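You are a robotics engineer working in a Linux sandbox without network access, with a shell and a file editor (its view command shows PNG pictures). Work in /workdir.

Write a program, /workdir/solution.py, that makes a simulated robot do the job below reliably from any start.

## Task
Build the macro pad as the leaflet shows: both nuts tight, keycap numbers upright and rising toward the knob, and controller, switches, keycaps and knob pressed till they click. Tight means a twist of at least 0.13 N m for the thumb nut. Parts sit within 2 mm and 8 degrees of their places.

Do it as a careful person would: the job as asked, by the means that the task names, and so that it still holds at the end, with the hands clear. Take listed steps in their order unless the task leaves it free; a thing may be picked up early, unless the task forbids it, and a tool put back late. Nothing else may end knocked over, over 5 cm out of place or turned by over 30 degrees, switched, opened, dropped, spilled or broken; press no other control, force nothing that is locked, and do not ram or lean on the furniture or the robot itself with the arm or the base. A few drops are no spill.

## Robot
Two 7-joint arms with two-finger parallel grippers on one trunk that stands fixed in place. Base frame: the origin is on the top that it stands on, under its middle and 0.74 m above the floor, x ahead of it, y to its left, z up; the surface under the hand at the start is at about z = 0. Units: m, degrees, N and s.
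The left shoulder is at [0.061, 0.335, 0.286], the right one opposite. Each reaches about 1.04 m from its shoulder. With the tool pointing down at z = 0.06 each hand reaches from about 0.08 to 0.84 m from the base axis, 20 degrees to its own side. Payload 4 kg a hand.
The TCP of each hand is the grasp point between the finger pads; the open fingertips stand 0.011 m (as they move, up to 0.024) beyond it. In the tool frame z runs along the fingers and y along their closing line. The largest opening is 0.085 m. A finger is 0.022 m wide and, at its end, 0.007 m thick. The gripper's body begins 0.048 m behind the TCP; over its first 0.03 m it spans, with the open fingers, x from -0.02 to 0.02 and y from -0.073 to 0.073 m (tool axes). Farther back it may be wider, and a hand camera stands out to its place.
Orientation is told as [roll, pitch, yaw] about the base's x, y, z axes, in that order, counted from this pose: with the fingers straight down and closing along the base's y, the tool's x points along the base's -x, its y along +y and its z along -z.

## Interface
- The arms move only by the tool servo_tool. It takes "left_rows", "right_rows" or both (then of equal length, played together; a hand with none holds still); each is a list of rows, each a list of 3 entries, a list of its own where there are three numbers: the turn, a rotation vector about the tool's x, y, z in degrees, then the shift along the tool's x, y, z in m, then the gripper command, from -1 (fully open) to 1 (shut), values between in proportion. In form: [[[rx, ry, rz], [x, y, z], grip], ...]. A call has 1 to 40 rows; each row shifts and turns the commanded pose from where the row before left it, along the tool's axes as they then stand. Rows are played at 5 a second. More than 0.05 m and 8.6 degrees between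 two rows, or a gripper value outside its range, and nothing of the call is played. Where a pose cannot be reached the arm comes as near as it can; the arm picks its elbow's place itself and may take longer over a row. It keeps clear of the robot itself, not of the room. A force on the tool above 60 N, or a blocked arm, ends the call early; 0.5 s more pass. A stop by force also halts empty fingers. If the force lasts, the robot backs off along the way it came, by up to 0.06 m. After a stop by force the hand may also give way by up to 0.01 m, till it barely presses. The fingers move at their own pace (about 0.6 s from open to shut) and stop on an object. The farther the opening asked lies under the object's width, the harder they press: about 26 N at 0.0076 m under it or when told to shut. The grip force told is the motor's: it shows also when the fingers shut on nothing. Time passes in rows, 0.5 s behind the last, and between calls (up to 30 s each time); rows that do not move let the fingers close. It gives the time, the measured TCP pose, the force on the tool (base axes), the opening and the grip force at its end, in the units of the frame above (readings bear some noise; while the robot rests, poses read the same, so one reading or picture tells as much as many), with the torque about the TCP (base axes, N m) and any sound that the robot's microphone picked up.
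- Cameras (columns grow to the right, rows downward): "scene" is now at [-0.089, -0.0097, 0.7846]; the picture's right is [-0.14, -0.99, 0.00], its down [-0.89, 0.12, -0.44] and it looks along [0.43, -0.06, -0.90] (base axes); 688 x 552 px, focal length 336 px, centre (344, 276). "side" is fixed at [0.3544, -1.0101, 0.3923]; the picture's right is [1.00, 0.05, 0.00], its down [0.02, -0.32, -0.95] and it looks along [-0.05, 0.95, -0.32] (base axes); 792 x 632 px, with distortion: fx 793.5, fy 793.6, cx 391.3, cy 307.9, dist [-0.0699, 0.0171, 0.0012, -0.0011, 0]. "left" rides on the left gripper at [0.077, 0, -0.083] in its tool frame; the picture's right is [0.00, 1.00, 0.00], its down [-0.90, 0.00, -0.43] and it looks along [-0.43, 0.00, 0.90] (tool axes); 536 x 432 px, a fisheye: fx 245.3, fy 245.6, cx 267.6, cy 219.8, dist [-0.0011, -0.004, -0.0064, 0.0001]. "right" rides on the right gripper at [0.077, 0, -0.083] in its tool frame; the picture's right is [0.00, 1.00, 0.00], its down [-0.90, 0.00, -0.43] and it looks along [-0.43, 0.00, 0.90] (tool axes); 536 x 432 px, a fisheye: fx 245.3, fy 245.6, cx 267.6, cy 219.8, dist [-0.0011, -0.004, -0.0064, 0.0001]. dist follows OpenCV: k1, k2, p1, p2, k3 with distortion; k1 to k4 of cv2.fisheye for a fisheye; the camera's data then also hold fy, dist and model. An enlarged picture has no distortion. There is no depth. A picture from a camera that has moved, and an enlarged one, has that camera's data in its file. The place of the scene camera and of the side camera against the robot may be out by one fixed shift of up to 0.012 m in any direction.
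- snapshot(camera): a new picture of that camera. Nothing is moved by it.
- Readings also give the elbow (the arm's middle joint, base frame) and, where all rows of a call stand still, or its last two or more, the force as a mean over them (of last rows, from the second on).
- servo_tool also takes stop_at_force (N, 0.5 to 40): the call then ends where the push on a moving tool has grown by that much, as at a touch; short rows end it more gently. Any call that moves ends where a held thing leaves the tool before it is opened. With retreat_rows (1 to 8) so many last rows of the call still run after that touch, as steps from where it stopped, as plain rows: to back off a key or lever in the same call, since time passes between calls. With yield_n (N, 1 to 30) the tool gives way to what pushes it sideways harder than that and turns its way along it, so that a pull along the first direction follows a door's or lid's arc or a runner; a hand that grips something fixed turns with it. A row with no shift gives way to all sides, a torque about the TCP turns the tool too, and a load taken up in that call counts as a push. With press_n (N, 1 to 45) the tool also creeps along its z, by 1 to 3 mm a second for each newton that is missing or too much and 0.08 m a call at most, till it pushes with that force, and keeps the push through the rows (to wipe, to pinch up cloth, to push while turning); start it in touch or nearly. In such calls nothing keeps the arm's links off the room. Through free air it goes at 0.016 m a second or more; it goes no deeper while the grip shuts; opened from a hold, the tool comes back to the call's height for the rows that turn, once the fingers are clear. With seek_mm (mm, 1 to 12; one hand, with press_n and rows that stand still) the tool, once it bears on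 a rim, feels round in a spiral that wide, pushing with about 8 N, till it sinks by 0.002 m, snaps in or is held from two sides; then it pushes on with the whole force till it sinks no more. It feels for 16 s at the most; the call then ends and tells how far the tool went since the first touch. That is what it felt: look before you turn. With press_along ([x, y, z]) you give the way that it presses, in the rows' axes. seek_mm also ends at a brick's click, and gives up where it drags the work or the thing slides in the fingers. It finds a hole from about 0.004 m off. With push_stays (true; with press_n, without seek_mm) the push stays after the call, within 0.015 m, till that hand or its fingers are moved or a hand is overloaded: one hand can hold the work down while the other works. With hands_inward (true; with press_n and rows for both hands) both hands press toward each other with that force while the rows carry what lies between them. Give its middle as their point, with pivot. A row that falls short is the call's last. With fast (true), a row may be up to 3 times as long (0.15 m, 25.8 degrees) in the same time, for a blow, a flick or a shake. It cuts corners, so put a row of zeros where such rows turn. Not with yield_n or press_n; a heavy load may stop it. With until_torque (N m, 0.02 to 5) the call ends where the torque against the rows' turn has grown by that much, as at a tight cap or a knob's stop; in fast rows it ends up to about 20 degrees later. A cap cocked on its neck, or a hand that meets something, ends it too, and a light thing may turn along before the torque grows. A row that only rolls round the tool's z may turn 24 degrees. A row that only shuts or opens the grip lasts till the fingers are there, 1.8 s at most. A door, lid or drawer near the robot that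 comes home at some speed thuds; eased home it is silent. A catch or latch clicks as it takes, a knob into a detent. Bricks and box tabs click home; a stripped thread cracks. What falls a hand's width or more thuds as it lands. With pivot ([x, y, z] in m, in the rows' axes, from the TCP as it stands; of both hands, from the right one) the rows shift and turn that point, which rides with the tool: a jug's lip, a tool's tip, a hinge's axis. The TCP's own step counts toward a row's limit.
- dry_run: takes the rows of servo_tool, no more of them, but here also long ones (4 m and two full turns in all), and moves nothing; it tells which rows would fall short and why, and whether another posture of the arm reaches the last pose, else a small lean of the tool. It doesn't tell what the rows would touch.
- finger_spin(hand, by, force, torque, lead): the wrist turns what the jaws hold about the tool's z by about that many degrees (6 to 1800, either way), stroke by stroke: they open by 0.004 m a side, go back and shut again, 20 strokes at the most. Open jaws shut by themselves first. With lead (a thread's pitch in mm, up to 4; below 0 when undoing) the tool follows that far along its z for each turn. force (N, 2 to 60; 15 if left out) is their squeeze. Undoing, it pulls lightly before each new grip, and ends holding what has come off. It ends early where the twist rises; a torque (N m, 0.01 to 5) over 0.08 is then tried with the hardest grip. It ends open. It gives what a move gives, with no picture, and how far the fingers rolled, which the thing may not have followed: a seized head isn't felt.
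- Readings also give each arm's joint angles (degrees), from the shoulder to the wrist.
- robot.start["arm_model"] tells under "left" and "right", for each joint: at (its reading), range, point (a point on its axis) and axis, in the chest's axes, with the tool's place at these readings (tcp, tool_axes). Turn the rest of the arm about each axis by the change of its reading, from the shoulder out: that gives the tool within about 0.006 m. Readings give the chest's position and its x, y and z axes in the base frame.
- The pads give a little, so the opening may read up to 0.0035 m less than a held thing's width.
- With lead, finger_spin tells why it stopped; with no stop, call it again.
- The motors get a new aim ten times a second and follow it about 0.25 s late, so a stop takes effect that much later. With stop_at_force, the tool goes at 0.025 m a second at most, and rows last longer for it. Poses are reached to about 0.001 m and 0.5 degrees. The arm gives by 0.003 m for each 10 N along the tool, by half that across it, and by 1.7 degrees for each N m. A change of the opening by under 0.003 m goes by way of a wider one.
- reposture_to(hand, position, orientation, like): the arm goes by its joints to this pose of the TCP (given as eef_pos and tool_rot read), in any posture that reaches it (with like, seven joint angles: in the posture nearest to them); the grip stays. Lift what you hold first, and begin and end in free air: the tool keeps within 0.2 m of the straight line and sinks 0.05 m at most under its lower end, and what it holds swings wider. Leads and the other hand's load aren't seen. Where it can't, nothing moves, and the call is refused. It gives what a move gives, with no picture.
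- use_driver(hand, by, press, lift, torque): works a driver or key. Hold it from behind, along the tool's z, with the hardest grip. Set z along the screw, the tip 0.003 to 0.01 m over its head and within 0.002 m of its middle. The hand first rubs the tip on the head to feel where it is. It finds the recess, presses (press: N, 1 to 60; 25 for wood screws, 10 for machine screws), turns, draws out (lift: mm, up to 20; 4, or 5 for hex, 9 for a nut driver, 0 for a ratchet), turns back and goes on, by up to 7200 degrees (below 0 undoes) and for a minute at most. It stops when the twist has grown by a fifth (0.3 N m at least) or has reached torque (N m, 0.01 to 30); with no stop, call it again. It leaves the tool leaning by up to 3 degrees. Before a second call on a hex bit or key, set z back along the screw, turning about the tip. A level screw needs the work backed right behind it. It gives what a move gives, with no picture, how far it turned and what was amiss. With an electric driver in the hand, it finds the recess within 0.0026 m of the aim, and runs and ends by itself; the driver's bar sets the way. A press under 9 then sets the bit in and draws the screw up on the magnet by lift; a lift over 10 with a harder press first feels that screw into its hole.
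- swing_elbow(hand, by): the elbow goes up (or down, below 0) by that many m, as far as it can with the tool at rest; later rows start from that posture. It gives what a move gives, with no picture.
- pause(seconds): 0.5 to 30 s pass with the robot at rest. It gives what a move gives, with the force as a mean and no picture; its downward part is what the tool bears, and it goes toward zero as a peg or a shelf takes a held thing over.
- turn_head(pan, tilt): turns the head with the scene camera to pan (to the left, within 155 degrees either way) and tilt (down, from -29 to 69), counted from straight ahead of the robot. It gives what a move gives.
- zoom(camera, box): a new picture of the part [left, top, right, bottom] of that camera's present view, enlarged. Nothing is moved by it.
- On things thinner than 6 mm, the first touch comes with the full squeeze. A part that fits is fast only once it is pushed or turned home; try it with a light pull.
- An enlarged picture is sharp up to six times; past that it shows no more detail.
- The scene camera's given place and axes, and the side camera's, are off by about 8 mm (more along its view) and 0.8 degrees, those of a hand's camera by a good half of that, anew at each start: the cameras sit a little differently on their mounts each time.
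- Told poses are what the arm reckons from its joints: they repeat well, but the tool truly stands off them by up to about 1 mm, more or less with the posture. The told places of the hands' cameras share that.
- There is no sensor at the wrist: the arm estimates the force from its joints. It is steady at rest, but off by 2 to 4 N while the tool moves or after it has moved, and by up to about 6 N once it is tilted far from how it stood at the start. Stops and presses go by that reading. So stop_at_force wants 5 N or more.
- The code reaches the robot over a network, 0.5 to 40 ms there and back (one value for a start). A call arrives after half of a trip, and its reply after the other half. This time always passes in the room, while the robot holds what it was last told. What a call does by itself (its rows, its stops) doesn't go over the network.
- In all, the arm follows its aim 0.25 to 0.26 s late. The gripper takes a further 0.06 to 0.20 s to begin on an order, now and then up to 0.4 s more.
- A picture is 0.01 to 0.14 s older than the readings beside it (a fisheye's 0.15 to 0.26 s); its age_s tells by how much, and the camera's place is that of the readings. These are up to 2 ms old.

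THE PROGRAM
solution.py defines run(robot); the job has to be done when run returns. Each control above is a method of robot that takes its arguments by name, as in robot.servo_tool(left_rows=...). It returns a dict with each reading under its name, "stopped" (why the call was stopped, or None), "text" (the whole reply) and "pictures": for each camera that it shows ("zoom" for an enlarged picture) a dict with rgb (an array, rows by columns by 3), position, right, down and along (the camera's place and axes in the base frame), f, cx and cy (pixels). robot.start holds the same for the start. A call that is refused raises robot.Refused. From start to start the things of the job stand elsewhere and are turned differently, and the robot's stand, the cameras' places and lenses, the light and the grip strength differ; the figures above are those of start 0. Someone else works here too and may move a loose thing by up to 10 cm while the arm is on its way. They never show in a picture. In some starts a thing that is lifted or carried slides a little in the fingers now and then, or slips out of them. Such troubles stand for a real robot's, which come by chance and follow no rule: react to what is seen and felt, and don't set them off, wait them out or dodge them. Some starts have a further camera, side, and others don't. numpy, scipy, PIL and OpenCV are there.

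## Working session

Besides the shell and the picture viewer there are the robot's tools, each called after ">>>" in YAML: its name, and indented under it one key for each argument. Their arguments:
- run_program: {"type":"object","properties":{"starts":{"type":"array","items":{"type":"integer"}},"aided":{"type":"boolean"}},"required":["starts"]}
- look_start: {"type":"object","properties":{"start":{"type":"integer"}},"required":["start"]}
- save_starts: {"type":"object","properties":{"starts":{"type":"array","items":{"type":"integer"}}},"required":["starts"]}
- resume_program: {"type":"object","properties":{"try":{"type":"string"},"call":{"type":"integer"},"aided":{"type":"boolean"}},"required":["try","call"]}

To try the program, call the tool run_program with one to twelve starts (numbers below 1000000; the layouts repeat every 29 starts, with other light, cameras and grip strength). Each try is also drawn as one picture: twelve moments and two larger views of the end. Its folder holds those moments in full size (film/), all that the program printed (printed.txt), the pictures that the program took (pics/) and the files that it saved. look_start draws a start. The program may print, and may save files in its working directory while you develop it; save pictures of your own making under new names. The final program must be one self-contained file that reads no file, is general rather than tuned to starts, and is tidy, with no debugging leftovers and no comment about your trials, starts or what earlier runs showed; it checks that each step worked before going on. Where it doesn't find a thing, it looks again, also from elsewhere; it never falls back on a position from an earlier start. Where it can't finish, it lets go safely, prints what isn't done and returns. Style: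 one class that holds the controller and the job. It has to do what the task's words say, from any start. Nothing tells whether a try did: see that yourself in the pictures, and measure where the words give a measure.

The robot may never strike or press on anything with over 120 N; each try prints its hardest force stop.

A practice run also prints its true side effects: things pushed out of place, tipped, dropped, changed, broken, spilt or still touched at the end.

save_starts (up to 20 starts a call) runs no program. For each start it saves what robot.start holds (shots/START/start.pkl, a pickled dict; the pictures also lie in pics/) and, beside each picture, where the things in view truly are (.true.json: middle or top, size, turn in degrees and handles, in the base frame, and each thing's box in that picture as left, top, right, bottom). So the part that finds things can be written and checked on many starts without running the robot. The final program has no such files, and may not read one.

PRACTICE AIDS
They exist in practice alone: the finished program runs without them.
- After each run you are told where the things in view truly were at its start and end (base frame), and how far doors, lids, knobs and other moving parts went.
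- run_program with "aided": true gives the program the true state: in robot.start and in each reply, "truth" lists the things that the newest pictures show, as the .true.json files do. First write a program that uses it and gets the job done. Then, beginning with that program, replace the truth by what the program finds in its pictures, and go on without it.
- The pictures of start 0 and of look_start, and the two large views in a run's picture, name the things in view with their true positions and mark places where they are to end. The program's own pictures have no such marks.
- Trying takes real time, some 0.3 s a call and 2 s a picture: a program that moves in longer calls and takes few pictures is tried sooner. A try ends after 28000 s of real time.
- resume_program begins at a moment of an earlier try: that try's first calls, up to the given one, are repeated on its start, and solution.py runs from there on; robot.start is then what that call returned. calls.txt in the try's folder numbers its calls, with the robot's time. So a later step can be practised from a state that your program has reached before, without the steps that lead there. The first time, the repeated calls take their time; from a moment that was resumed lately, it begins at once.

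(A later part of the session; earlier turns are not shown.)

```bash
cd /workdir; ls; ls src dev; wc -l src/*; cat build.py; cat dev/cfg.json; ls runs | tail -20
```

```text
__pycache__
build.py
dev
devlib.py
dump.py
lg.sh
mont.py
pics
runs
shots
solution.py
src
start0
summ.py
dev:
audit.py
calib.py
cams2.pkl
cams2b.pkl
capin.py
cfg.json
count.py
ed.py
exp.py
exp_old1.py
hooks.py
lib.py
m1.py
m2.py
m3.py
m4.py
m5.py
meas.py
off.py
pops.py
raw.py
rp.py
s2.pkl
stats.py
t_cam.py
t_cast.py
t_find.py
t_held.py
t_held2.py
t_knob.py
t_pad.py
t_path.py
t_path2.py
t_rec.py
t_reg.py
t_room.py
t_see.py
t_surv.py
t_sw.py
t_tum.py
t_wall.py
t_weak.py

src:
p0_head.py
p1_shapes.py
p2_parts.py
p3a_vision.py
p3b_find.py
p4_arm.py
p6a_robot.py
p6b_look.py
p6c_carry.py
p6d_job.py
    88 src/p0_head.py
    86 src/p1_shapes.py
   172 src/p2_parts.py
   131 src/p3a_vision.py
   263 src/p3b_find.py
   211 src/p4_arm.py
   262 src/p6a_robot.py
   204 src/p6b_look.py
   271 src/p6c_carry.py
   450 src/p6d_job.py
  2138 total
import sys,glob,json,re
src=''.join(open(f).read() for f in sorted(glob.glob('/workdir/src/p*.py')))
if sys.argv[1:2]==['final']:
    src=''.join(l for l in src.splitlines(True) if not l.rstrip().endswith('#dev'))
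else:
    cfg=dict(a.split('=') for a in sys.argv[1:]); cfg={k:(v if k=='state' else json.loads(v)) for k,v in cfg.items()}
    json.dump(cfg,open('/workdir/dev/cfg.json','w'))
    hooks=open('/workdir/dev/hooks.py').read()
    src=src.replace("def run(robot):",hooks+"\n\ndef run(robot):")
open('/workdir/solution.py','w').write(src); compile(src,'solution.py','exec'); print(len(src.splitlines()),'lines')
{"state": "/workdir/runs/042_start156/state_753.pkl", "popkey": [[12, 1], [13, 1]], "until": 14, "save": false}042_start155
042_start156
042_start157
042_start160
042_start162
042_start163
042_start179
042_start181
042_start190
043_start163
044_start163
045_start163
046_start163
047_start163
048_start163
049_start163
050_start163
051_start156
052_start156
053_start156
```

```bash
cd /workdir; cat src/p0_head.py src/p6a_robot.py
```

```text
"""Builds the macro pad: board, plate, nuts, controller, switches, keycaps and knob, in that order.

Every part is found by its colour, measured by fitting an edge model to hand camera pictures,
measured again in the fingers, and led to its seat by what the same camera sees of the seat.
Lengths are in m, but the shapes of the parts are written in mm.
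"""
import functools
import itertools
from types import SimpleNamespace as Record

import cv2
import numpy as np
from scipy.sparse.csgraph import dijkstra
from scipy.spatial.transform import Rotation

MM = 0.001
UP = np.array([0.0, 0.0, 1.0])
TABLE_LOW, TABLE_HIGH = (-0.12, -0.85), (0.9, 0.85)  # the stretch of the base frame's x and y that is searched


# ---------------------------------------------------------------- poses (4 x 4 matrices)

def shift(x=0.0, y=0.0, z=0.0):
    pose = np.eye(4)
    pose[:3, 3] = x, y, z
    return pose


def turn(axis, degrees):
    i, j = {"x": (1, 2), "y": (2, 0), "z": (0, 1)}[axis]
    c, s = np.cos(np.radians(degrees)), np.sin(np.radians(degrees))
    pose = np.eye(4)
    pose[i, i], pose[i, j], pose[j, i], pose[j, j] = c, -s, s, c
    return pose


def frame(axes, origin):
    pose = np.eye(4)
    pose[:3, :3], pose[:3, 3] = axes, origin
    return pose


def inverse(pose):
    return frame(pose[:3, :3].T, -pose[:3, :3].T @ pose[:3, 3])


def apply(pose, points):
    return np.asarray(points) @ pose[:3, :3].T + pose[:3, 3]


def moved(pose, step):
    """The pose shifted by step[:3] and turned about its own origin by the rotation vector step[3:]."""
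    return frame(Rotation.from_rotvec(step[3:]).as_matrix() @ pose[:3, :3], pose[:3, 3] + step[:3])


def difference(pose, other):
    """The step that takes `other` to `pose`."""
    return np.r_[pose[:3, 3] - other[:3, 3], Rotation.from_matrix(pose[:3, :3] @ other[:3, :3].T).as_rotvec()]


def raised(pose, height):
    return shift(z=height) @ pose


def distance(pose, other):
    return float(np.linalg.norm(pose[:3, 3] - other[:3, 3]))


def angle(pose, other):
    return float(np.degrees(np.arccos(np.clip((np.sum(pose[:3, :3] * other[:3, :3]) - 1) / 2, -1, 1))))


def tilt(pose):
    return float(np.degrees(np.arccos(np.clip(pose[2, 2], -1, 1))))


def heading(pose):
    return float(np.degrees(np.arctan2(pose[1, 0], pose[0, 0])))


def levelled(pose):
    """The pose laid flat on the table."""
    return shift(*pose[:2, 3]) @ turn("z", heading(pose))


def unit(vectors):
    return vectors / np.maximum(np.linalg.norm(vectors, axis=-1, keepdims=True), 1e-12)



class MacroPadBuilder:
    """Controls the robot and does the job."""

    def __init__(self, robot):
        self.robot, self.reading, self.kit = robot, robot.start, make_kit()
        self.aim = {hand: self.tool(hand) for hand in HANDS}
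        self.opening = dict.fromkeys(HANDS, FULL_OPENING)
        self.lenses = {hand: robot.start["pictures"][hand] for hand in HANDS}
        self.mount = {hand: np.eye(4) for hand in HANDS}
        self.held = dict.fromkeys(HANDS)
        self.trail, self.bumps = {hand: [] for hand in HANDS}, {hand: [] for hand in HANDS}
        self.at_rest, self.clicked, self.clicks, self.unclicked = True, False, 0, 0
        self.furniture = [block(-1, 2, 0.4, 2, 2), block(0.68, 2, -2, 2, 2), block(0.45, 2, -2, 2, 0.2)]
        self.scene_error = np.eye(4)
        self.room = self.pad = self.assembly = self.lost_at = None
        self.fitted, self.surveys, self.pops, self.whereabouts = [], [], [], {}
        self.visited, self.refuted, self.failed_views, self.failed_grasps, self.failed_presses = [], [], [], [], []
        self.update_room()

    # ------------------------------------------------------------ readings and plain moves

    def call(self, control, **arguments):
        reply = getattr(self.robot, control)(**arguments)
        reply = dev.drop(self, control, arguments, reply)  #dev
        dev.called(self, control, arguments, reply)  #dev
        if "left_eef_pos" in reply:
            self.reading = reply
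        for hand in HANDS:
            if self.held[hand] and ("left the tool" in (reply["stopped"] or "") or self.width(hand) < MM):
                self.held[hand], self.lost_at = None, self.tool(hand)[:3, 3]
        sounds = "".join(line for line in reply["text"].splitlines() if line.startswith("heard:"))
        snaps, pops = sounds.count("snap") + sounds.count("click"), sounds.count("pop")
        self.clicked, self.clicks = (self.clicked or snaps > 0) and not pops, self.clicks + snaps - pops
        if pops:
            self.pops.append(min((self.tool(hand)[:3, 3] for hand in HANDS), key=lambda place: place[2]))
        return reply

    def tool(self, hand):
        axes = Rotation.from_euler("xyz", self.reading[f"{hand}_tool_rot"], degrees=True).as_matrix()
        return frame(axes, self.reading[f"{hand}_eef_pos"]) @ POINTING_DOWN

    def joints(self, hand):
        return np.array(self.reading[f"{hand}_joint angles"])

    def width(self, hand):
        return self.reading[f"{hand}_width"]

    def glide(self, hand, goal, speed=0.12, **options):
        """Moves the tool along a straight line; tells why it stopped early, if it did."""
        start, grip = self.aim[hand], 1 - 2 * self.opening[hand] / FULL_OPENING
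        step = difference(goal, start)
        count = int(np.clip(np.ceil(max(np.linalg.norm(step[:3]) * 5 / speed, angle(goal, start) / 7)), 1, 40))
        rows = []
        for i in range(count):
            back = moved(start, step * i / count)[:3, :3].T / count
            rows.append([np.degrees(back @ step[3:]).tolist(), (back @ step[:3]).tolist(), float(grip)])
        stopped = self.call("servo_tool", **{f"{hand}_rows": rows}, **options)["stopped"]
        self.aim[hand], self.at_rest = self.tool(hand) if stopped else goal, False
        return stopped

    def nudge(self, hand, goal):
        """Moves the tool until its readings, which friction keeps a little off the aim, agree with the goal."""
        self.glide(hand, goal, 0.05)
        for _ in range(3):
            error = difference(goal, self.tool(hand))
            if np.linalg.norm(error[:2]) < 0.45 * MM and abs(error[2]) < MM and np.linalg.norm(error[3:]) < 0.007:
                break
            self.glide(hand, moved(goal, 0.7 * error))
            self.aim[hand] = goal

    def roll(self, hand, degrees, advance=0.0):
        """Turns the tool about its own axis, clockwise as it looks, and moves it that far along the axis."""
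        count, grip = int(abs(degrees) / 17) + 1, 1 - 2 * self.opening[hand] / FULL_OPENING
        rows = [[[0, 0, float(degrees / count)], [0, 0, float(advance / count)], float(grip)]] * count
        stopped = self.call("servo_tool", **{f"{hand}_rows": rows})["stopped"]
        self.aim[hand] = self.tool(hand) if stopped else self.aim[hand] @ turn("z", degrees) @ shift(z=advance)
        self.at_rest = False
        return stopped

    def set_opening(self, hand, opening):
        self.opening[hand] = min(opening, FULL_OPENING)
        self.glide(hand, self.aim[hand])

    def swing(self, hand, joints, goal=None):
        """Moves the arm by its joints to a posture, by halves where the robot refuses; tells whether it got there."""
        goal, start = skeleton(hand, joints)[2] if goal is None else goal, self.joints(hand)
        turned = Rotation.from_matrix((goal @ POINTING_DOWN)[:3, :3]).as_euler("xyz", degrees=True)
        try:
            stopped = self.call("reposture_to", hand=hand, position=goal[:3, 3].tolist(), orientation=turned.tolist(),
                                like=joints.tolist())["stopped"]
        except self.robot.Refused:
            dev.note("refused", np.round(start), np.round(joints))  #dev
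            return (np.abs(joints - start).max() > 16 and self.swing(hand, (start + joints) / 2)
                    and self.swing(hand, joints, goal))
        self.aim[hand], self.at_rest = self.tool(hand) if stopped else goal, False
        self.trail[hand].append(start)
        if stopped and "left the tool" not in stopped:
            self.bumps[hand].append(self.joints(hand))
        return not stopped

    # ------------------------------------------------------------ keeping clear of things

    def update_room(self):
        self.room = edge_model(robot_solids() + placed(self.furniture, self.scene_error), 1000)

    def clearance(self, hand, joints, tool, opening, load=None):
        """The least gap between the arm, with what it holds, and the room, the other arm or where it met something."""
        balls = hand_balls(opening)
        behind = balls[:, 2] < -0.04
        balls[:, :3] = apply(tool, balls[:, :3])
        body = balls[behind]
        least = np.min(body[:, 2] - body[:, 3]) - 0.012
        for bump in self.bumps[hand]:
            least = min(least, distance(tool, skeleton(hand, bump)[2]) - 0.05)
        if self.pad is not None:
            over_pad = np.min(gaps(PAD_BULK, apply(inverse(self.pad), body[:, :3])) - body[:, 3])
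            least = min(least, over_pad - 0.012 * (self.clicks > 0))
        balls = np.vstack([balls, arm_balls(hand, joints)[3:]])
        if load is not None:
            corners = apply(tool @ load.pose, load.part.model.corners[:8])
            balls = np.vstack([balls, np.c_[corners, np.zeros(8)]])
        other = PARKED_BALLS[other_hand(hand)]
        apart = np.linalg.norm(balls[:, None, :3] - other[:, :3], axis=2) - other[:, 3]
        return min(least, np.min(np.minimum(gaps(self.room, balls[:, :3]), apart.min(1)) - balls[:, 3]))

    def berth(self, tool, opening):
        """The gap (mm) between the fingers and the fitted keycaps, given the tool's pose in the pad's frame."""
        return min((gaps(part.model, apply(inverse(seat) @ tool, fingertips(opening))).min() / MM
                    for part, seat in self.fitted if part.legend), default=100)

    def unseen(self, tool, point):
        """Whether the robot's body or the room stands between the hand's camera and a point."""
        return gaps(self.room, np.linspace(apply(tool, CAMERA[:3, 3]), point, 12)[:9]).min() < 0.014

    def column(self, hand, bottom, opening, rise, load=None):
        """A way down to a tool pose: from travelling height along the tool, and the last `rise` straight down."""
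        near = raised(bottom, rise)
        top = near @ shift(z=max(TRAVEL_HEIGHT - near[2, 3], 0) / near[2, 2])
        best, blind = None, 2.0 * (rise > 0 and self.unseen(near, apply(bottom, (0, 0, 0.02))))
        for swivel in (0, 15, -15, 30, -30, 50):
            poses = (bottom, near, top) if rise else (top,)
            ways = [posture(hand, pose, swivel) for pose in poses]
            if any(way is None for way in ways) or np.ptp(ways, axis=0).max() > 40:
                continue
            gap = min(self.clearance(hand, way, pose, opening, load) for way, pose in zip(ways, poses))
            strain = np.max(np.maximum(JOINT_LOW + 10 - ways, ways - (JOINT_HIGH - 10)), initial=0) / 10
            strain = 0.4 * strain + 0.02 * max(22 - abs(ways[0][5]), 0)
            cost = blind + strain + 0.006 * abs(swivel) + 40 * max(0.02 - gap, 0)
            if gap > 0.002 and (best is None or cost < best.cost):
                best = Record(hand=hand, bottom=bottom, near=near, top=top, joints=ways[-1], cost=cost)
                best.gap = gap  #dev
            if best is not None and best.cost < blind + 0.1:
                break
        return best

    def room_for(self, hand, joints):
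        """The arm's clearance in a posture, and the height of its fingertips or of what they hold."""
        tool, load = skeleton(hand, joints)[2], self.held[hand]
        ends = [(0, 0, 0.024)] if load is None else apply(load.pose, load.part.model.corners[:8])
        return np.array([self.clearance(hand, joints, tool, self.width(hand), load), apply(tool, ends)[:, 2].min()])

    def path_is_clear(self, hand, start, end, growth):
        """Whether the straight way between two postures is roomy; near its ends it may be as tight as these."""
        steps, gain = int(np.abs(end - start).max() / 5) + 3, growth * np.abs(end - start)[:4].max()
        first, last = self.room_for(hand, start) - 0.003, self.room_for(hand, end) - 0.003
        for share in sorted(np.linspace(0, 1, steps)[1:-1], key=lambda share: abs(share - 0.5)):
            needed = np.min([(0.015, 0.053), first + gain * share, last + gain * (1 - share)], 0)
            if (self.room_for(hand, start + (end - start) * share) < needed).any():
                return False
        return True

    def free_postures(self, hand, start, end, attempt):
        """Postures well clear of everything: some near the way between two others, some with the arm drawn in.

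        What the hand holds is carried low, unless no way was found like that.
        """
        chance = np.random.default_rng(attempt)
        for i in range(120):
            via = start + (end - start) * np.clip(chance.uniform(-0.2, 1.2), 0, 1)
            via += chance.normal(0, [15, 12, 6, 15, 8, 12, 30]) * (0.3 + i / 100) + [0, -8, 0, 0, 0, 4, 0]
            if i % 2:
                via[1:5] = chance.uniform(-10, 45), via[2] * chance.uniform(), chance.uniform(55, 125), via[4] / 2
                via[5] = chance.normal(175, 12) - via[1] - via[3]
            for _ in range(3 if self.holds(hand) and not attempt else 0):
                drop = np.clip(self.room_for(hand, via)[1] - 0.066, -0.06, 0.06)
                via = follow(hand, via, np.r_[-drop * UP, 0, 0, 0])
            via = np.clip(via, JOINT_LOW, JOINT_HIGH)
            if (self.room_for(hand, via) > (0.022, 0.06)).all():
                yield via

    def route(self, hand, end, attempt):
        """The postures at which to stop on a short way to another; None if no way is found."""
        start, growth = self.joints(hand), 0.00015 * (2 - attempt)
        if self.path_is_clear(hand, start, end, growth):
            return []
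        postures = np.array([start, end, *self.free_postures(hand, start, end, attempt), *self.trail[hand][-12:]])
        steps = np.abs(postures[:, None] - postures)
        lengths, clear = steps.max(2) + 0.2 * steps.sum(2) + 25, set()
        lengths += 1500 * self.holds(hand) * np.array([max(skeleton(hand, via)[2][2, 3] - 0.11, 0) for via in postures])
        lengths[0, 1] = np.inf
        for _ in range(500):
            before, path = dijkstra(lengths, indices=0, return_predecessors=True)[1], [1]
            if before[1] < 0:
                break
            while path[0]:
                path.insert(0, before[path[0]])
            for leg in zip(path, path[1:]):
                if leg not in clear and not self.path_is_clear(hand, *postures[list(leg)], growth):
                    lengths[leg] = np.inf
                    break
                clear.add(leg)
            else:
                return postures[path[1:-1]]
        return None

    def travel(self, hand, goal, joints):
        """Takes the arm through free air to a posture, by a detour where the direct way is not clear.

        Where it meets something after all, it goes back the way it came and does not try again.
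        """
        if np.abs(joints - self.joints(hand)).max() < 8 and distance(goal, self.aim[hand]) < 0.06:
            return self.glide(hand, goal) is None
        bumps = len(self.bumps[hand])
        for attempt in range(3):
            route = self.route(hand, joints, attempt)
            dev.note("via", *np.round(route)) if route is not None and len(route) else None  #dev
            if route is not None and all(self.swing(hand, via) for via in route) and self.swing(hand, joints, goal):
                return True
            if len(self.bumps[hand]) > bumps:
                self.swing(hand, self.trail[hand][-1])
                break
        dev.note("no path", np.round(self.joints(hand)), np.round(joints))  #dev
        return False

    def is_parked(self, hand):
        return np.abs(self.joints(hand) - PARKED)[:6].max() < 12

    def park(self, hand):
        for _ in range(3):
            if self.is_parked(hand) or self.travel(hand, skeleton(hand, PARKED)[2], PARKED):
                return
            self.glide(hand, self.aim[hand] @ shift(z=-0.05))
        raise RuntimeError(f"the {hand} arm finds no way to its parking place")

    def enter(self, column):
        """Goes to the top of a column, with the other arm out of the way."""
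        self.park(other_hand(column.hand))
        return self.travel(column.hand, column.top, column.joints)

    def leave(self, hand, rise=0.025):
        """Goes straight up, and on along the tool to travelling height."""
        near = raised(self.aim[hand], rise)
        top = near @ shift(z=max(TRAVEL_HEIGHT - near[2, 3], 0) / near[2, 2])
        if tilt(near) < 175:
            self.glide(hand, near, 0.08)
        self.glide(hand, top)

    def effort(self, column):
        """What it costs to get to a column and work there."""
        return column.cost + 0.002 * np.abs(column.joints - self.joints(column.hand)).max()
```

```bash
cd /workdir; cat src/p6d_job.py
```

```text
    # ------------------------------------------------------------ the pad

    def note_fitted(self, part, seat):
        self.fitted.append((part, seat))
        self.update_assembly()

    def update_assembly(self):
        pieces = list(self.kit.base.model.pieces)
        for part, seat in self.fitted:
            pieces += placed(part.model.pieces, seat)
        self.assembly = edge_model(pieces, 0.8)

    def find_pad(self):
        """Finds the base with all that is on it."""
        whole = Record(**{**vars(self.kit.base), "model": self.assembly})
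        if self.fitted:
            whole.colours = ("dark", "yellow", "green", "grey")
        found = self.find(whole, None if self.pad is None else self.pad[:3, 3])
        self.pad = fit(self.assembly, levelled(found.pose), [found.view], (3, 3, 0.7, 0.1, 0.1, 2))

    def correct_scene_camera(self):
        """Shifts what the head's camera saw by as much as it is out at the base."""
        views, offsets = self.surveys[:1], itertools.product(np.arange(-0.024, 0.025, 0.008), repeat=2)
        poses = [fit(self.assembly, shift(x, y) @ self.pad, views, (10, 10, 0.01, 0.01, 0.01, 1), (4, 3, 2, 1.3))
                 for x, y in offsets]
        seen = max(poses, key=lambda pose: match(self.assembly, pose, views))
        self.scene_error = shift(*(self.pad - seen)[:2, 3])
        self.align_surveys()
        self.update_room()
        dev.note("scene error", self.scene_error[:2, 3] / MM)  #dev

    def measure_pad(self, views, cover):
        """Measures the pad anew in views from close by; tells whether it is still where it was."""
        for view in views:
            view.covers = [view.covers[0], cover]
        leeway = (1.5, 1.5, 0.5, 0.15, 0.15, 0.4)
        pose = fit(self.assembly, levelled(self.pad), views, leeway, (20, 12, 8, 5, 3, 2, 1.3))
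        if match(self.assembly, pose, views) < 0.58:
            starts = [levelled(pose) @ shift(x * MM, y * MM) for x in range(-4, 5) for y in range(-2, 3)]
            pose = max(pose, search(self.assembly, starts, views, leeway, 2),
                       key=lambda pose: match(self.assembly, pose, views))
        clear = match(self.assembly, pose, views)
        dev.show("pad", views[0], [(self.assembly, pose)], clear, difference(pose, self.pad)[:3] / MM, dev.pp(pose))  #dev
        if clear > 0.43:
            self.pad = pose
        return clear > 0.43

    # ------------------------------------------------------------ setting parts in

    def height_in_seat(self, part, pose, seat):
        """How high above its seat a part is, given its pose in the pad's frame; None if it is beside it or askew."""
        own, step = inverse(seat) @ pose, 360 if part.legend else part.likeness
        skew = 0 if part.round else abs((heading(own) + step / 2) % step - step / 2)
        dev.note("off", own[:3, 3] / MM, tilt(own), skew)  #dev
        straight = np.linalg.norm(own[:2, 3]) < 1.8 * MM and max(tilt(own), skew) < (3 if part.long else 8)
        return own[2, 3] if straight and own[2, 3] > -2.5 * MM else None

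    def set_in(self, hand, seat):
        """Carries the held part to its seat and lowers it in as far as it goes lightly; tells whether it went in."""
        load = self.held[hand]
        part, arrived, misses = load.part, False, 0

        def tool_at(height):
            if part.round:
                way.target = seat @ turn("z", heading(inverse(self.pad) @ way.column.bottom @ load.pose))
            return self.pad @ raised(way.target, height) @ inverse(load.pose)

        for _ in range(6):
            way = self.seating(hand, load, seat)
            if way is None:
                break
            dev.note("seating", way.cost, way.height, way.column.gap, np.round(way.column.joints), tilt(way.column.bottom))  #dev
            if not arrived or angle(way.column.top, self.aim[hand]) > 25:
                if arrived:
                    self.leave(hand)
                arrived = self.enter(way.column)
                if not (arrived and self.measure_held(hand)):
                    break
                if angle(tool_at(0), way.column.bottom) > 3:
                    continue
            planned = tool_at(0)
            views = self.look_at_seat(hand, seat, tool_at(part.entry + (0.014 if part.long else 0.009)))
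            if not self.measure_held(hand, views):
                break
            if not self.measure_pad(views, (part.model, self.tool(hand) @ load.pose)):
                self.leave(hand)
                self.find_pad()
                arrived = False
                continue
            if distance(planned, tool_at(0)) > 0.008 or angle(planned, tool_at(0)) > 4:
                continue
            dev.note("berth", self.berth(inverse(self.pad) @ tool_at(way.height), load.width + 4 * MM))  #dev
            if self.berth(inverse(self.pad) @ tool_at(way.height), load.width + 4 * MM) < 0.8:
                break
            if part.long:
                self.glide(hand, tool_at(part.entry + 0.014))
                self.glide(hand, tool_at(part.entry + 0.006), 0.05)
                if not self.measure_held(hand):
                    break
            else:
                self.glide(hand, tool_at(self.aim[hand][2, 3] - tool_at(0)[2, 3]))
                if self.glide(hand, tool_at(part.entry + 2.5 * MM), stop_at_force=10):
                    dev.note("obstructed", self.tool(hand)[2, 3] - tool_at(0)[2, 3])  #dev
                    break
            self.nudge(hand, tool_at(part.entry + 2.5 * MM))
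            self.clicked = False
            self.glide(hand, tool_at(way.height + min(part.slack[0], 0)), 0.01, stop_at_force=7)
            dev.note("set in", self.reading["stopped"], (inverse(self.pad @ way.target) @ self.tool(hand) @ load.pose)[:3, 3] / MM, self.reading[f"{hand}_wrist_force"])  #dev
            if not self.clicked:
                self.measure_held(hand)
            if self.clicked:  # the least pull would now draw it out again, or the switch under it
                self.glide(hand, raised(self.tool(hand), -1.2 * MM))
                return True
            height = self.height_in_seat(part, inverse(self.pad) @ self.tool(hand) @ load.pose, seat)
            if height is not None and height < part.started and not (part.legend and self.clicks_missing()):
                return True
            self.glide(hand, raised(self.aim[hand], max(part.entry - (height or 0), 0) + 0.005), 0.04)
            misses += 1
            if misses == 3 or not self.holds(hand) or part.legend and self.clicks_missing():
                break
        self.leave(hand)
        return False

    def look_at_seat(self, hand, seat, above):
        """Pictures of the held part and its seat together; a long part is held aside to show the studs."""
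        load = self.held[hand]
        if not load.part.long:
            self.glide(hand, raised(above, 0.018))
            self.glide(hand, above, stop_at_force=10)
            return [self.look(hand, apply(self.pad @ seat, (0, 0, load.part.entry + 0.005)), 4.5)]
        aside = max((above @ shift(y=side * 0.05) for side in (-1, 1)),
                    key=lambda tool: self.clearance(hand, self.joints(hand), tool, load.width, load))
        self.glide(hand, raised(aside, 0.025))
        self.glide(hand, aside, 0.08)
        between = (aside[:3, 3] - above[:3, 3]) / 2
        return [self.look(hand, apply(self.pad, (x * MM, y * MM, 0.035)) + between, 2.8) for x, y in STUDS]

    def install(self, part, seat):
        """Fetches a part and fixes it in its seat, starting over whenever a step does not work out.

        It breaks off where a part that was fitted before pops loose.
        """
        near, self.clicked = self.whereabouts.pop(part.name, None), False
        self.refuted, self.failed_grasps, self.failed_presses = [], [], []
        for _ in range(14):
            if self.clicks_missing():
                self.whereabouts[part.name] = near
                return
            found = self.find(part, near, self.pad @ seat)
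            near, self.lost_at = apply(found.pose, part.middle), None
            on_seat = distance(levelled(found.pose), levelled(self.pad @ seat)) < 4 * MM and tilt(found.pose) < 8
            if on_seat and self.fasten(found.hand, part, seat):
                return
            plan = self.plan_pick(part, found, seat)
            if plan is None or plan.blocked or len(self.failed_grasps) > 2:
                near = self.drag(part, found)
                continue
            hand = plan.column.hand
            picked = self.pick_up(found, plan)
            self.failed_grasps = [] if picked else self.failed_grasps
            if picked or self.lost_at is not None:
                for view in self.surveys:
                    view.covers.append((part.model, found.pose))
            went_in = picked and plan.seat is not None and self.set_in(hand, seat)
            fell_in = self.lost_at is not None and np.linalg.norm((self.lost_at - (self.pad @ seat)[:3, 3])[:2]) < 0.035
            if (went_in or fell_in) and self.fasten(hand, part, seat):
                return
            if self.holds(hand):
                near = self.put_down(hand)
                if plan.seat is not None and len(part.seats) > 1:  # another of its kind may lie in the way
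                    near = (self.pad @ seat)[:3, 3]
            elif picked or self.lost_at is not None:
                near = (self.pad @ seat)[:3, 3] if self.lost_at is None else self.lost_at
        raise RuntimeError(f"the {part.name} would not go into its place")

    # ------------------------------------------------------------ fixing parts

    def see_in_seat(self, hand, part, seat):
        """The pose of a part that is in or on its seat, in the pad's frame; None if it is not there."""
        places = [(x * MM, y * MM, 0) for x, y in STUDS] if part.long else [part.middle]
        views = [self.look(hand, apply(self.pad @ seat, place), 4.5) for place in places]
        if not self.measure_pad(views, (part.model, self.pad @ seat @ shift(z=part.entry / 4))):
            return None
        for view in views:
            view.covers = view.covers[:1]
        headings = np.arange(0, part.likeness, 7.5) if part.round else [0]
        starts = [self.pad @ raised(seat, height) @ turn("z", by)
                  for height in np.arange(0, part.entry, MM) for by in headings]
        pose = search(part.model, starts, views, (0.4, 0.4, 2, 1.5, 1.5, 6), 3)
        clear = match(part.model, pose, views)
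        dev.show("seated", views[-1], [(part.model, pose)], clear, dev.pp(inverse(self.pad @ seat) @ pose))  #dev
        return inverse(self.pad) @ pose if clear > 0.8 * part.clear else None

    def free_roll(self, hand):
        """How far the hand can be rolled back and forth from where it is; the elbow swings along."""
        limits = []
        for way in (-5, 5):
            joints, by = self.joints(hand), 0
            while abs(by) < 300:
                step = np.r_[0, 0, 0, np.radians(way) * self.aim[hand][:3, 2]]
                before, joints = joints, follow(hand, joints, step)
                beyond = np.maximum(JOINT_LOW - joints, joints - JOINT_HIGH) > 0
                beyond[2] = abs(joints[2]) > 50
                gap = self.clearance(hand, joints, self.aim[hand] @ turn("z", by + way), 0.03)
                tighter = gap < self.clearance(hand, before, self.aim[hand] @ turn("z", by), 0.03)
                if (beyond & (np.abs(joints) > np.abs(before))).any() or gap < 0.003 and tighter:
                    break
                by += way
            limits.append(by)
        return limits

    def reach_for(self, hand, tools, opening):
        """Goes to just above the handiest of some tool poses over the pad, each with a cost; gives its column."""
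        options = []
        for other in (hand, other_hand(hand)):
            columns = [(self.column(other, tool, opening, 0.015), cost) for tool, cost in tools]
            options += [(self.effort(column) + cost + (other != hand), column) for column, cost in columns if column]
        for _, column in sorted(options, key=lambda option: option[0])[:3]:
            self.glide(hand, raised(self.aim[hand], max(column.near[2, 3] - self.aim[hand][2, 3], 0)), 0.08)
            self.opening[column.hand] = opening
            beside = column.hand == hand and np.abs(column.joints - self.joints(hand)).max() < 40
            if not beside:
                self.leave(hand, 0)
            if beside or self.enter(column):
                self.glide(column.hand, column.near, 0.08)
                return column
        raise RuntimeError("neither hand reaches the place")

    def screw_down(self, hand, seat):
        """Runs the nut down its stud, and on till the hardest grip slips round it; tells whether it is tight.

        The nut looks the same every 22.5 degrees. Each stroke is half of that off a whole number of these,
        so the next picture shows whether the nut went along.
        """
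        nut, width, stuck = self.kit.nut, 17.7 * MM, 0
        pose = inverse(self.pad) @ self.tool(hand) @ self.held[hand].pose if self.holds(hand) else seat
        for _ in range(100):
            back, forth = self.free_roll(hand)
            dev.note("roll", back, forth, self.joints(hand))  #dev
            regrip = not self.holds(hand) or back < -30 and forth < min(turns_left(pose, seat), 100)
            if regrip:
                self.held[hand] = None
                self.set_opening(hand, width + 8 * MM)
                self.roll(hand, back)
                pose, forth = self.see_in_seat(hand, nut, seat), self.free_roll(hand)[1]
                if pose is None:
                    return False
                place = apply(self.pad @ pose, (0, 0, 4.5 * MM + finger_reach(width)))
                self.nudge(hand, upright_tool(place, heading(self.aim[hand])))
                self.set_opening(hand, 0)
                self.held[hand] = Record(part=nut, pose=inverse(self.tool(hand)) @ self.pad @ pose, width=width)
                self.glide(hand, raised(self.aim[hand], -MM))
            by, before = (min(turns_left(pose, seat), forth) - 11.25) // 22.5 * 22.5 + 11.25, pose
            if by < 30 or self.roll(hand, by, by / 360 * PITCH):
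                return False
            pose = self.see_in_seat(hand, nut, seat)
            if pose is None or not self.holds(hand):
                return False
            turned = abs((heading(pose) - heading(before) + 11.25) % 22.5 - 11.25)
            stuck = stuck + (0.5 if regrip else 1) if turned < 4 and before[2, 3] - seat[2, 3] < 1.2 * MM else 0
            dev.note("stroke", by, (pose[2, 3] - seat[2, 3]) / MM, turned, self.width(hand) / MM, self.reading[f"{hand}_wrist_force"], heading(self.pad))  #dev
            if stuck >= 2:
                return True
        return False

    def press(self, hand, part, seat, hard):
        """Presses on a part with the shut fingers, till it clicks if it is one that does; tells with which hand."""
        aside = 3.4 * MM * (part is self.kit.switch)  # one finger only, lest the stem wedge between the two
        above = part.slack[1] + 2 * MM
        column = self.reach_for(hand, self.touching(apply(self.pad @ seat, part.top), above, aside), 0)
        hand = column.hand
        self.nudge(hand, column.bottom)
        for force in ((24, 32) if hard else (24,)) if part.clicks else (8,):
            self.glide(hand, raised(column.bottom, -above - force * ARM_GIVE), 0.015, stop_at_force=force + 8)
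            dev.note("press", force, (self.tool(hand)[2, 3] - column.bottom[2, 3] + above) / MM, self.reading[f"{hand}_wrist_force"], self.width(hand) / MM, tilt(column.bottom))  #dev
            if self.clicked:
                break
        if self.width(hand) > 1.5 * MM:
            self.set_opening(hand, 0.012)
        self.glide(hand, column.near, 0.08)
        self.failed_presses += [column.bottom] * (part.clicks and not self.clicked)
        return hand

    def fasten(self, hand, part, seat):
        """Fixes a part that has been set, or has fallen, into its seat; tells whether it then sits as it should."""
        nut, in_seat = part is self.kit.nut, self.holds(hand)
        for attempt in range(5):
            if nut and in_seat and attempt:
                place = apply(self.pad @ seat, (0, 0, 0.034))
                hand = self.reach_for(hand, [(upright_tool(place, by), 0) for by in range(0, 360, 30)], 0.026).hand
            fixed = in_seat and (not nut or self.screw_down(hand, seat))
            self.let_go(hand)
            if in_seat and not nut and (part.clicks or attempt):
                hand = self.press(hand, part, seat, attempt > 0)
            else:
                self.glide(hand, raised(self.aim[hand], 0.025), 0.08)
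            self.opening[hand] = 0.05
            self.leave(hand, 0)
            if not in_seat:
                hand = self.hover(apply(self.pad, seat[:3, 3]), 0.17, [hand, other_hand(hand)]) or hand
            pose = self.see_in_seat(hand, part, seat)
            height = None if pose is None else self.height_in_seat(part, pose, seat)
            in_seat = height is not None and height < part.entry - (not part.clicks) * 2 * MM
            flush = in_seat and height < 1.4 * MM
            if part.clicks and self.clicked and fixed:
                done = flush or not in_seat or attempt > 1
            else:
                done = flush and fixed and (attempt > 1 or not part.clicks)
            if done:
                self.note_fitted(part, seat @ turn("z", heading(pose) if nut else 0))
                return True
            if not in_seat:
                return False
        raise RuntimeError(f"the {part.name} is in its place but does not go home")

    def clicks_missing(self):
        """How many fitted parts have popped loose or have not clicked, going by all that was heard."""
        return max(sum(part.clicks for part, _ in self.fitted) - self.clicks - self.unclicked, 0)

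    def press_loosened(self):
        """While a click is missing, presses the fitted parts again, the likeliest first."""
        def unlikeliness(top):
            part, seat = top
            places = self.pops or [apply(self.pad, self.fitted[-1][1][:3, 3])]
            return min(np.linalg.norm((place - (self.pad @ seat)[:3, 3])[:2]) for place in places) + 0.03 * part.legend

        tops = {tuple(np.round(seat[:2, 3], 3)): (part, seat) for part, seat in self.fitted if part.clicks}
        for hard, (part, seat) in itertools.product((False, True), sorted(tops.values(), key=unlikeliness)):
            for _ in range(8):
                pops, self.clicked = len(self.pops), False
                if self.clicks_missing():
                    self.leave(self.press(min(HANDS, key=self.is_parked), part, seat, hard), 0)
                if len(self.pops) == pops:
                    break
        self.pops = []

    def strip_key(self):
        """Takes the last keycap off again, since a switch that is loose under its cap does not click home."""
        cap, seat = next(fitted for fitted in self.fitted[::-1] if fitted[0].legend)
        switch, socket, width = self.kit.switch, seat @ shift(z=-6.5 * MM), 17.5 * MM
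        grips = [self.pad @ seat @ upright_tool((4.5 * MM, 0, 2.5 * MM + finger_reach(width)), by) for by in (0, 180)]
        column = self.reach_for(min(HANDS, key=self.is_parked), [(grip, 0) for grip in grips], width + 9 * MM)
        hand, grip, clicks, self.lost_at = column.hand, inverse(self.pad) @ column.bottom, self.clicks, None
        if self.see_in_seat(hand, cap, seat) is not None:
            self.nudge(hand, raised(self.pad @ grip, 0.012))
            self.glide(hand, self.pad @ grip, 0.012, stop_at_force=6)
            self.set_opening(hand, 0)
            self.held[hand] = Record(part=cap, pose=inverse(grip) @ seat, width=width)
        self.leave(hand)
        self.fitted = [(part, at) for part, at in self.fitted if distance(at, socket) > 0.008]
        self.update_assembly()
        dev.note("stripped", cap.name, clicks, self.clicks, self.holds(hand))  #dev
        if self.holds(hand) and self.clicks > clicks - 2:
            self.whereabouts[switch.name] = self.shed_switch(hand, inverse(socket) @ grip)
        self.whereabouts[cap.name] = self.put_down(hand) if self.holds(hand) else self.lost_at
        hand = self.hover(apply(self.pad, socket[:3, 3]), 0.17, [hand, other_hand(hand)]) or hand
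        pose = self.see_in_seat(hand, switch, socket)
        if pose is not None and self.height_in_seat(switch, pose, socket) is not None:
            self.note_fitted(switch, socket)
            self.pops = []

    def shed_switch(self, hand, grip):
        """Hooks the rim of the switch in the held keycap under an end of the board and draws the cap off it.

        Given the tool's pose in the switch's frame; tells where the switch falls.
        """
        def tool_at(end, x, z):
            return self.pad @ turn("z", end) @ shift(x * MM, 0, z * MM) @ grip

        load, clicks = self.held[hand], self.clicks
        columns = {end: self.column(hand, tool_at(end, 136, 16), load.width, 0.03, load) for end in (0, 180)}
        end = min(columns, key=lambda end: self.effort(columns[end]) if columns[end] else np.inf)
        if columns[end] is None or not self.enter(columns[end]):
            raise RuntimeError("a loose switch cannot be got out of its keycap")
        for x in (131.5, 130.5, 129.5):
            if self.clicks == clicks and self.holds(hand):
                self.glide(hand, tool_at(end, 136, 46), 0.08)
                self.glide(hand, tool_at(end, 136, 22), 0.05)
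                self.glide(hand, tool_at(end, 136, 14), 0.01, stop_at_force=6)
                self.glide(hand, tool_at(end, x, 15.7), 0.01)
                self.glide(hand, tool_at(end, x, 24), 0.01)
                dev.note("shed", end, x, self.clicks - clicks)  #dev
        self.leave(hand)
        return tool_at(end, 150, 0)[:3, 3] * (1, 1, 0)

    # ------------------------------------------------------------ the job

    def remaining(self):
        """The parts that are still to be fitted, each with its seat, in the leaflet's order."""
        kit = self.kit
        parts = [kit.board, kit.plate, kit.nut, kit.controller, kit.switch, *kit.caps, kit.knob]
        return [(part, seat) for part in parts for seat in part.seats
                if not any(other is part and distance(at, seat) < MM for other, at in self.fitted)]

    def build(self):
        if self.pad is None:
            for hand in HANDS:
                self.park(hand)
                self.calibrate(hand)
            self.survey()
            self.update_assembly()
            self.find_pad()
            self.correct_scene_camera()
        strips = 0
        for _ in range(60):
            if self.clicks_missing() and strips < 6 and any(part.legend for part, _ in self.fitted):
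                self.strip_key()
                strips += 1
            elif self.clicks_missing():
                dev.note("UNCLICKED", self.clicks_missing())  #dev
                self.unclicked += self.clicks_missing()
            elif self.remaining():
                dev.checkpoint(self, self.remaining()[0][0])  #dev
                self.install(*self.remaining()[0])
                dev.mischief(self)  #dev
            else:
                break
            self.press_loosened()
        dev.checkpoint(self, None)  #dev

    def withdraw(self):
        """Lays down whatever is still held and takes both hands away from the table."""
        for hand in HANDS:
            if self.holds(hand):
                self.leave(hand)
                self.put_down(hand)
            self.leave(hand, 0)
            self.park(hand)

    def run(self):
        for work in (self.build, self.withdraw):
            try:
                work()
            except (RuntimeError, self.robot.Refused) as trouble:
                print(f"Cannot go on: {trouble}.")
        left, loose = [part.name for part, _ in self.remaining()], self.unclicked + self.clicks_missing()
        if left:
            print(f"Not fitted: {', '.join(left)}.")
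        if loose:
            print(f"Parts that are in place but not clicked home: {loose}.")
        if not left and not loose:
            print("The macro pad is built.")


def run(robot):
    dev.prepare(robot)  #dev
    builder = MacroPadBuilder(robot)
    dev.restore(builder)  #dev
    builder.run()
```

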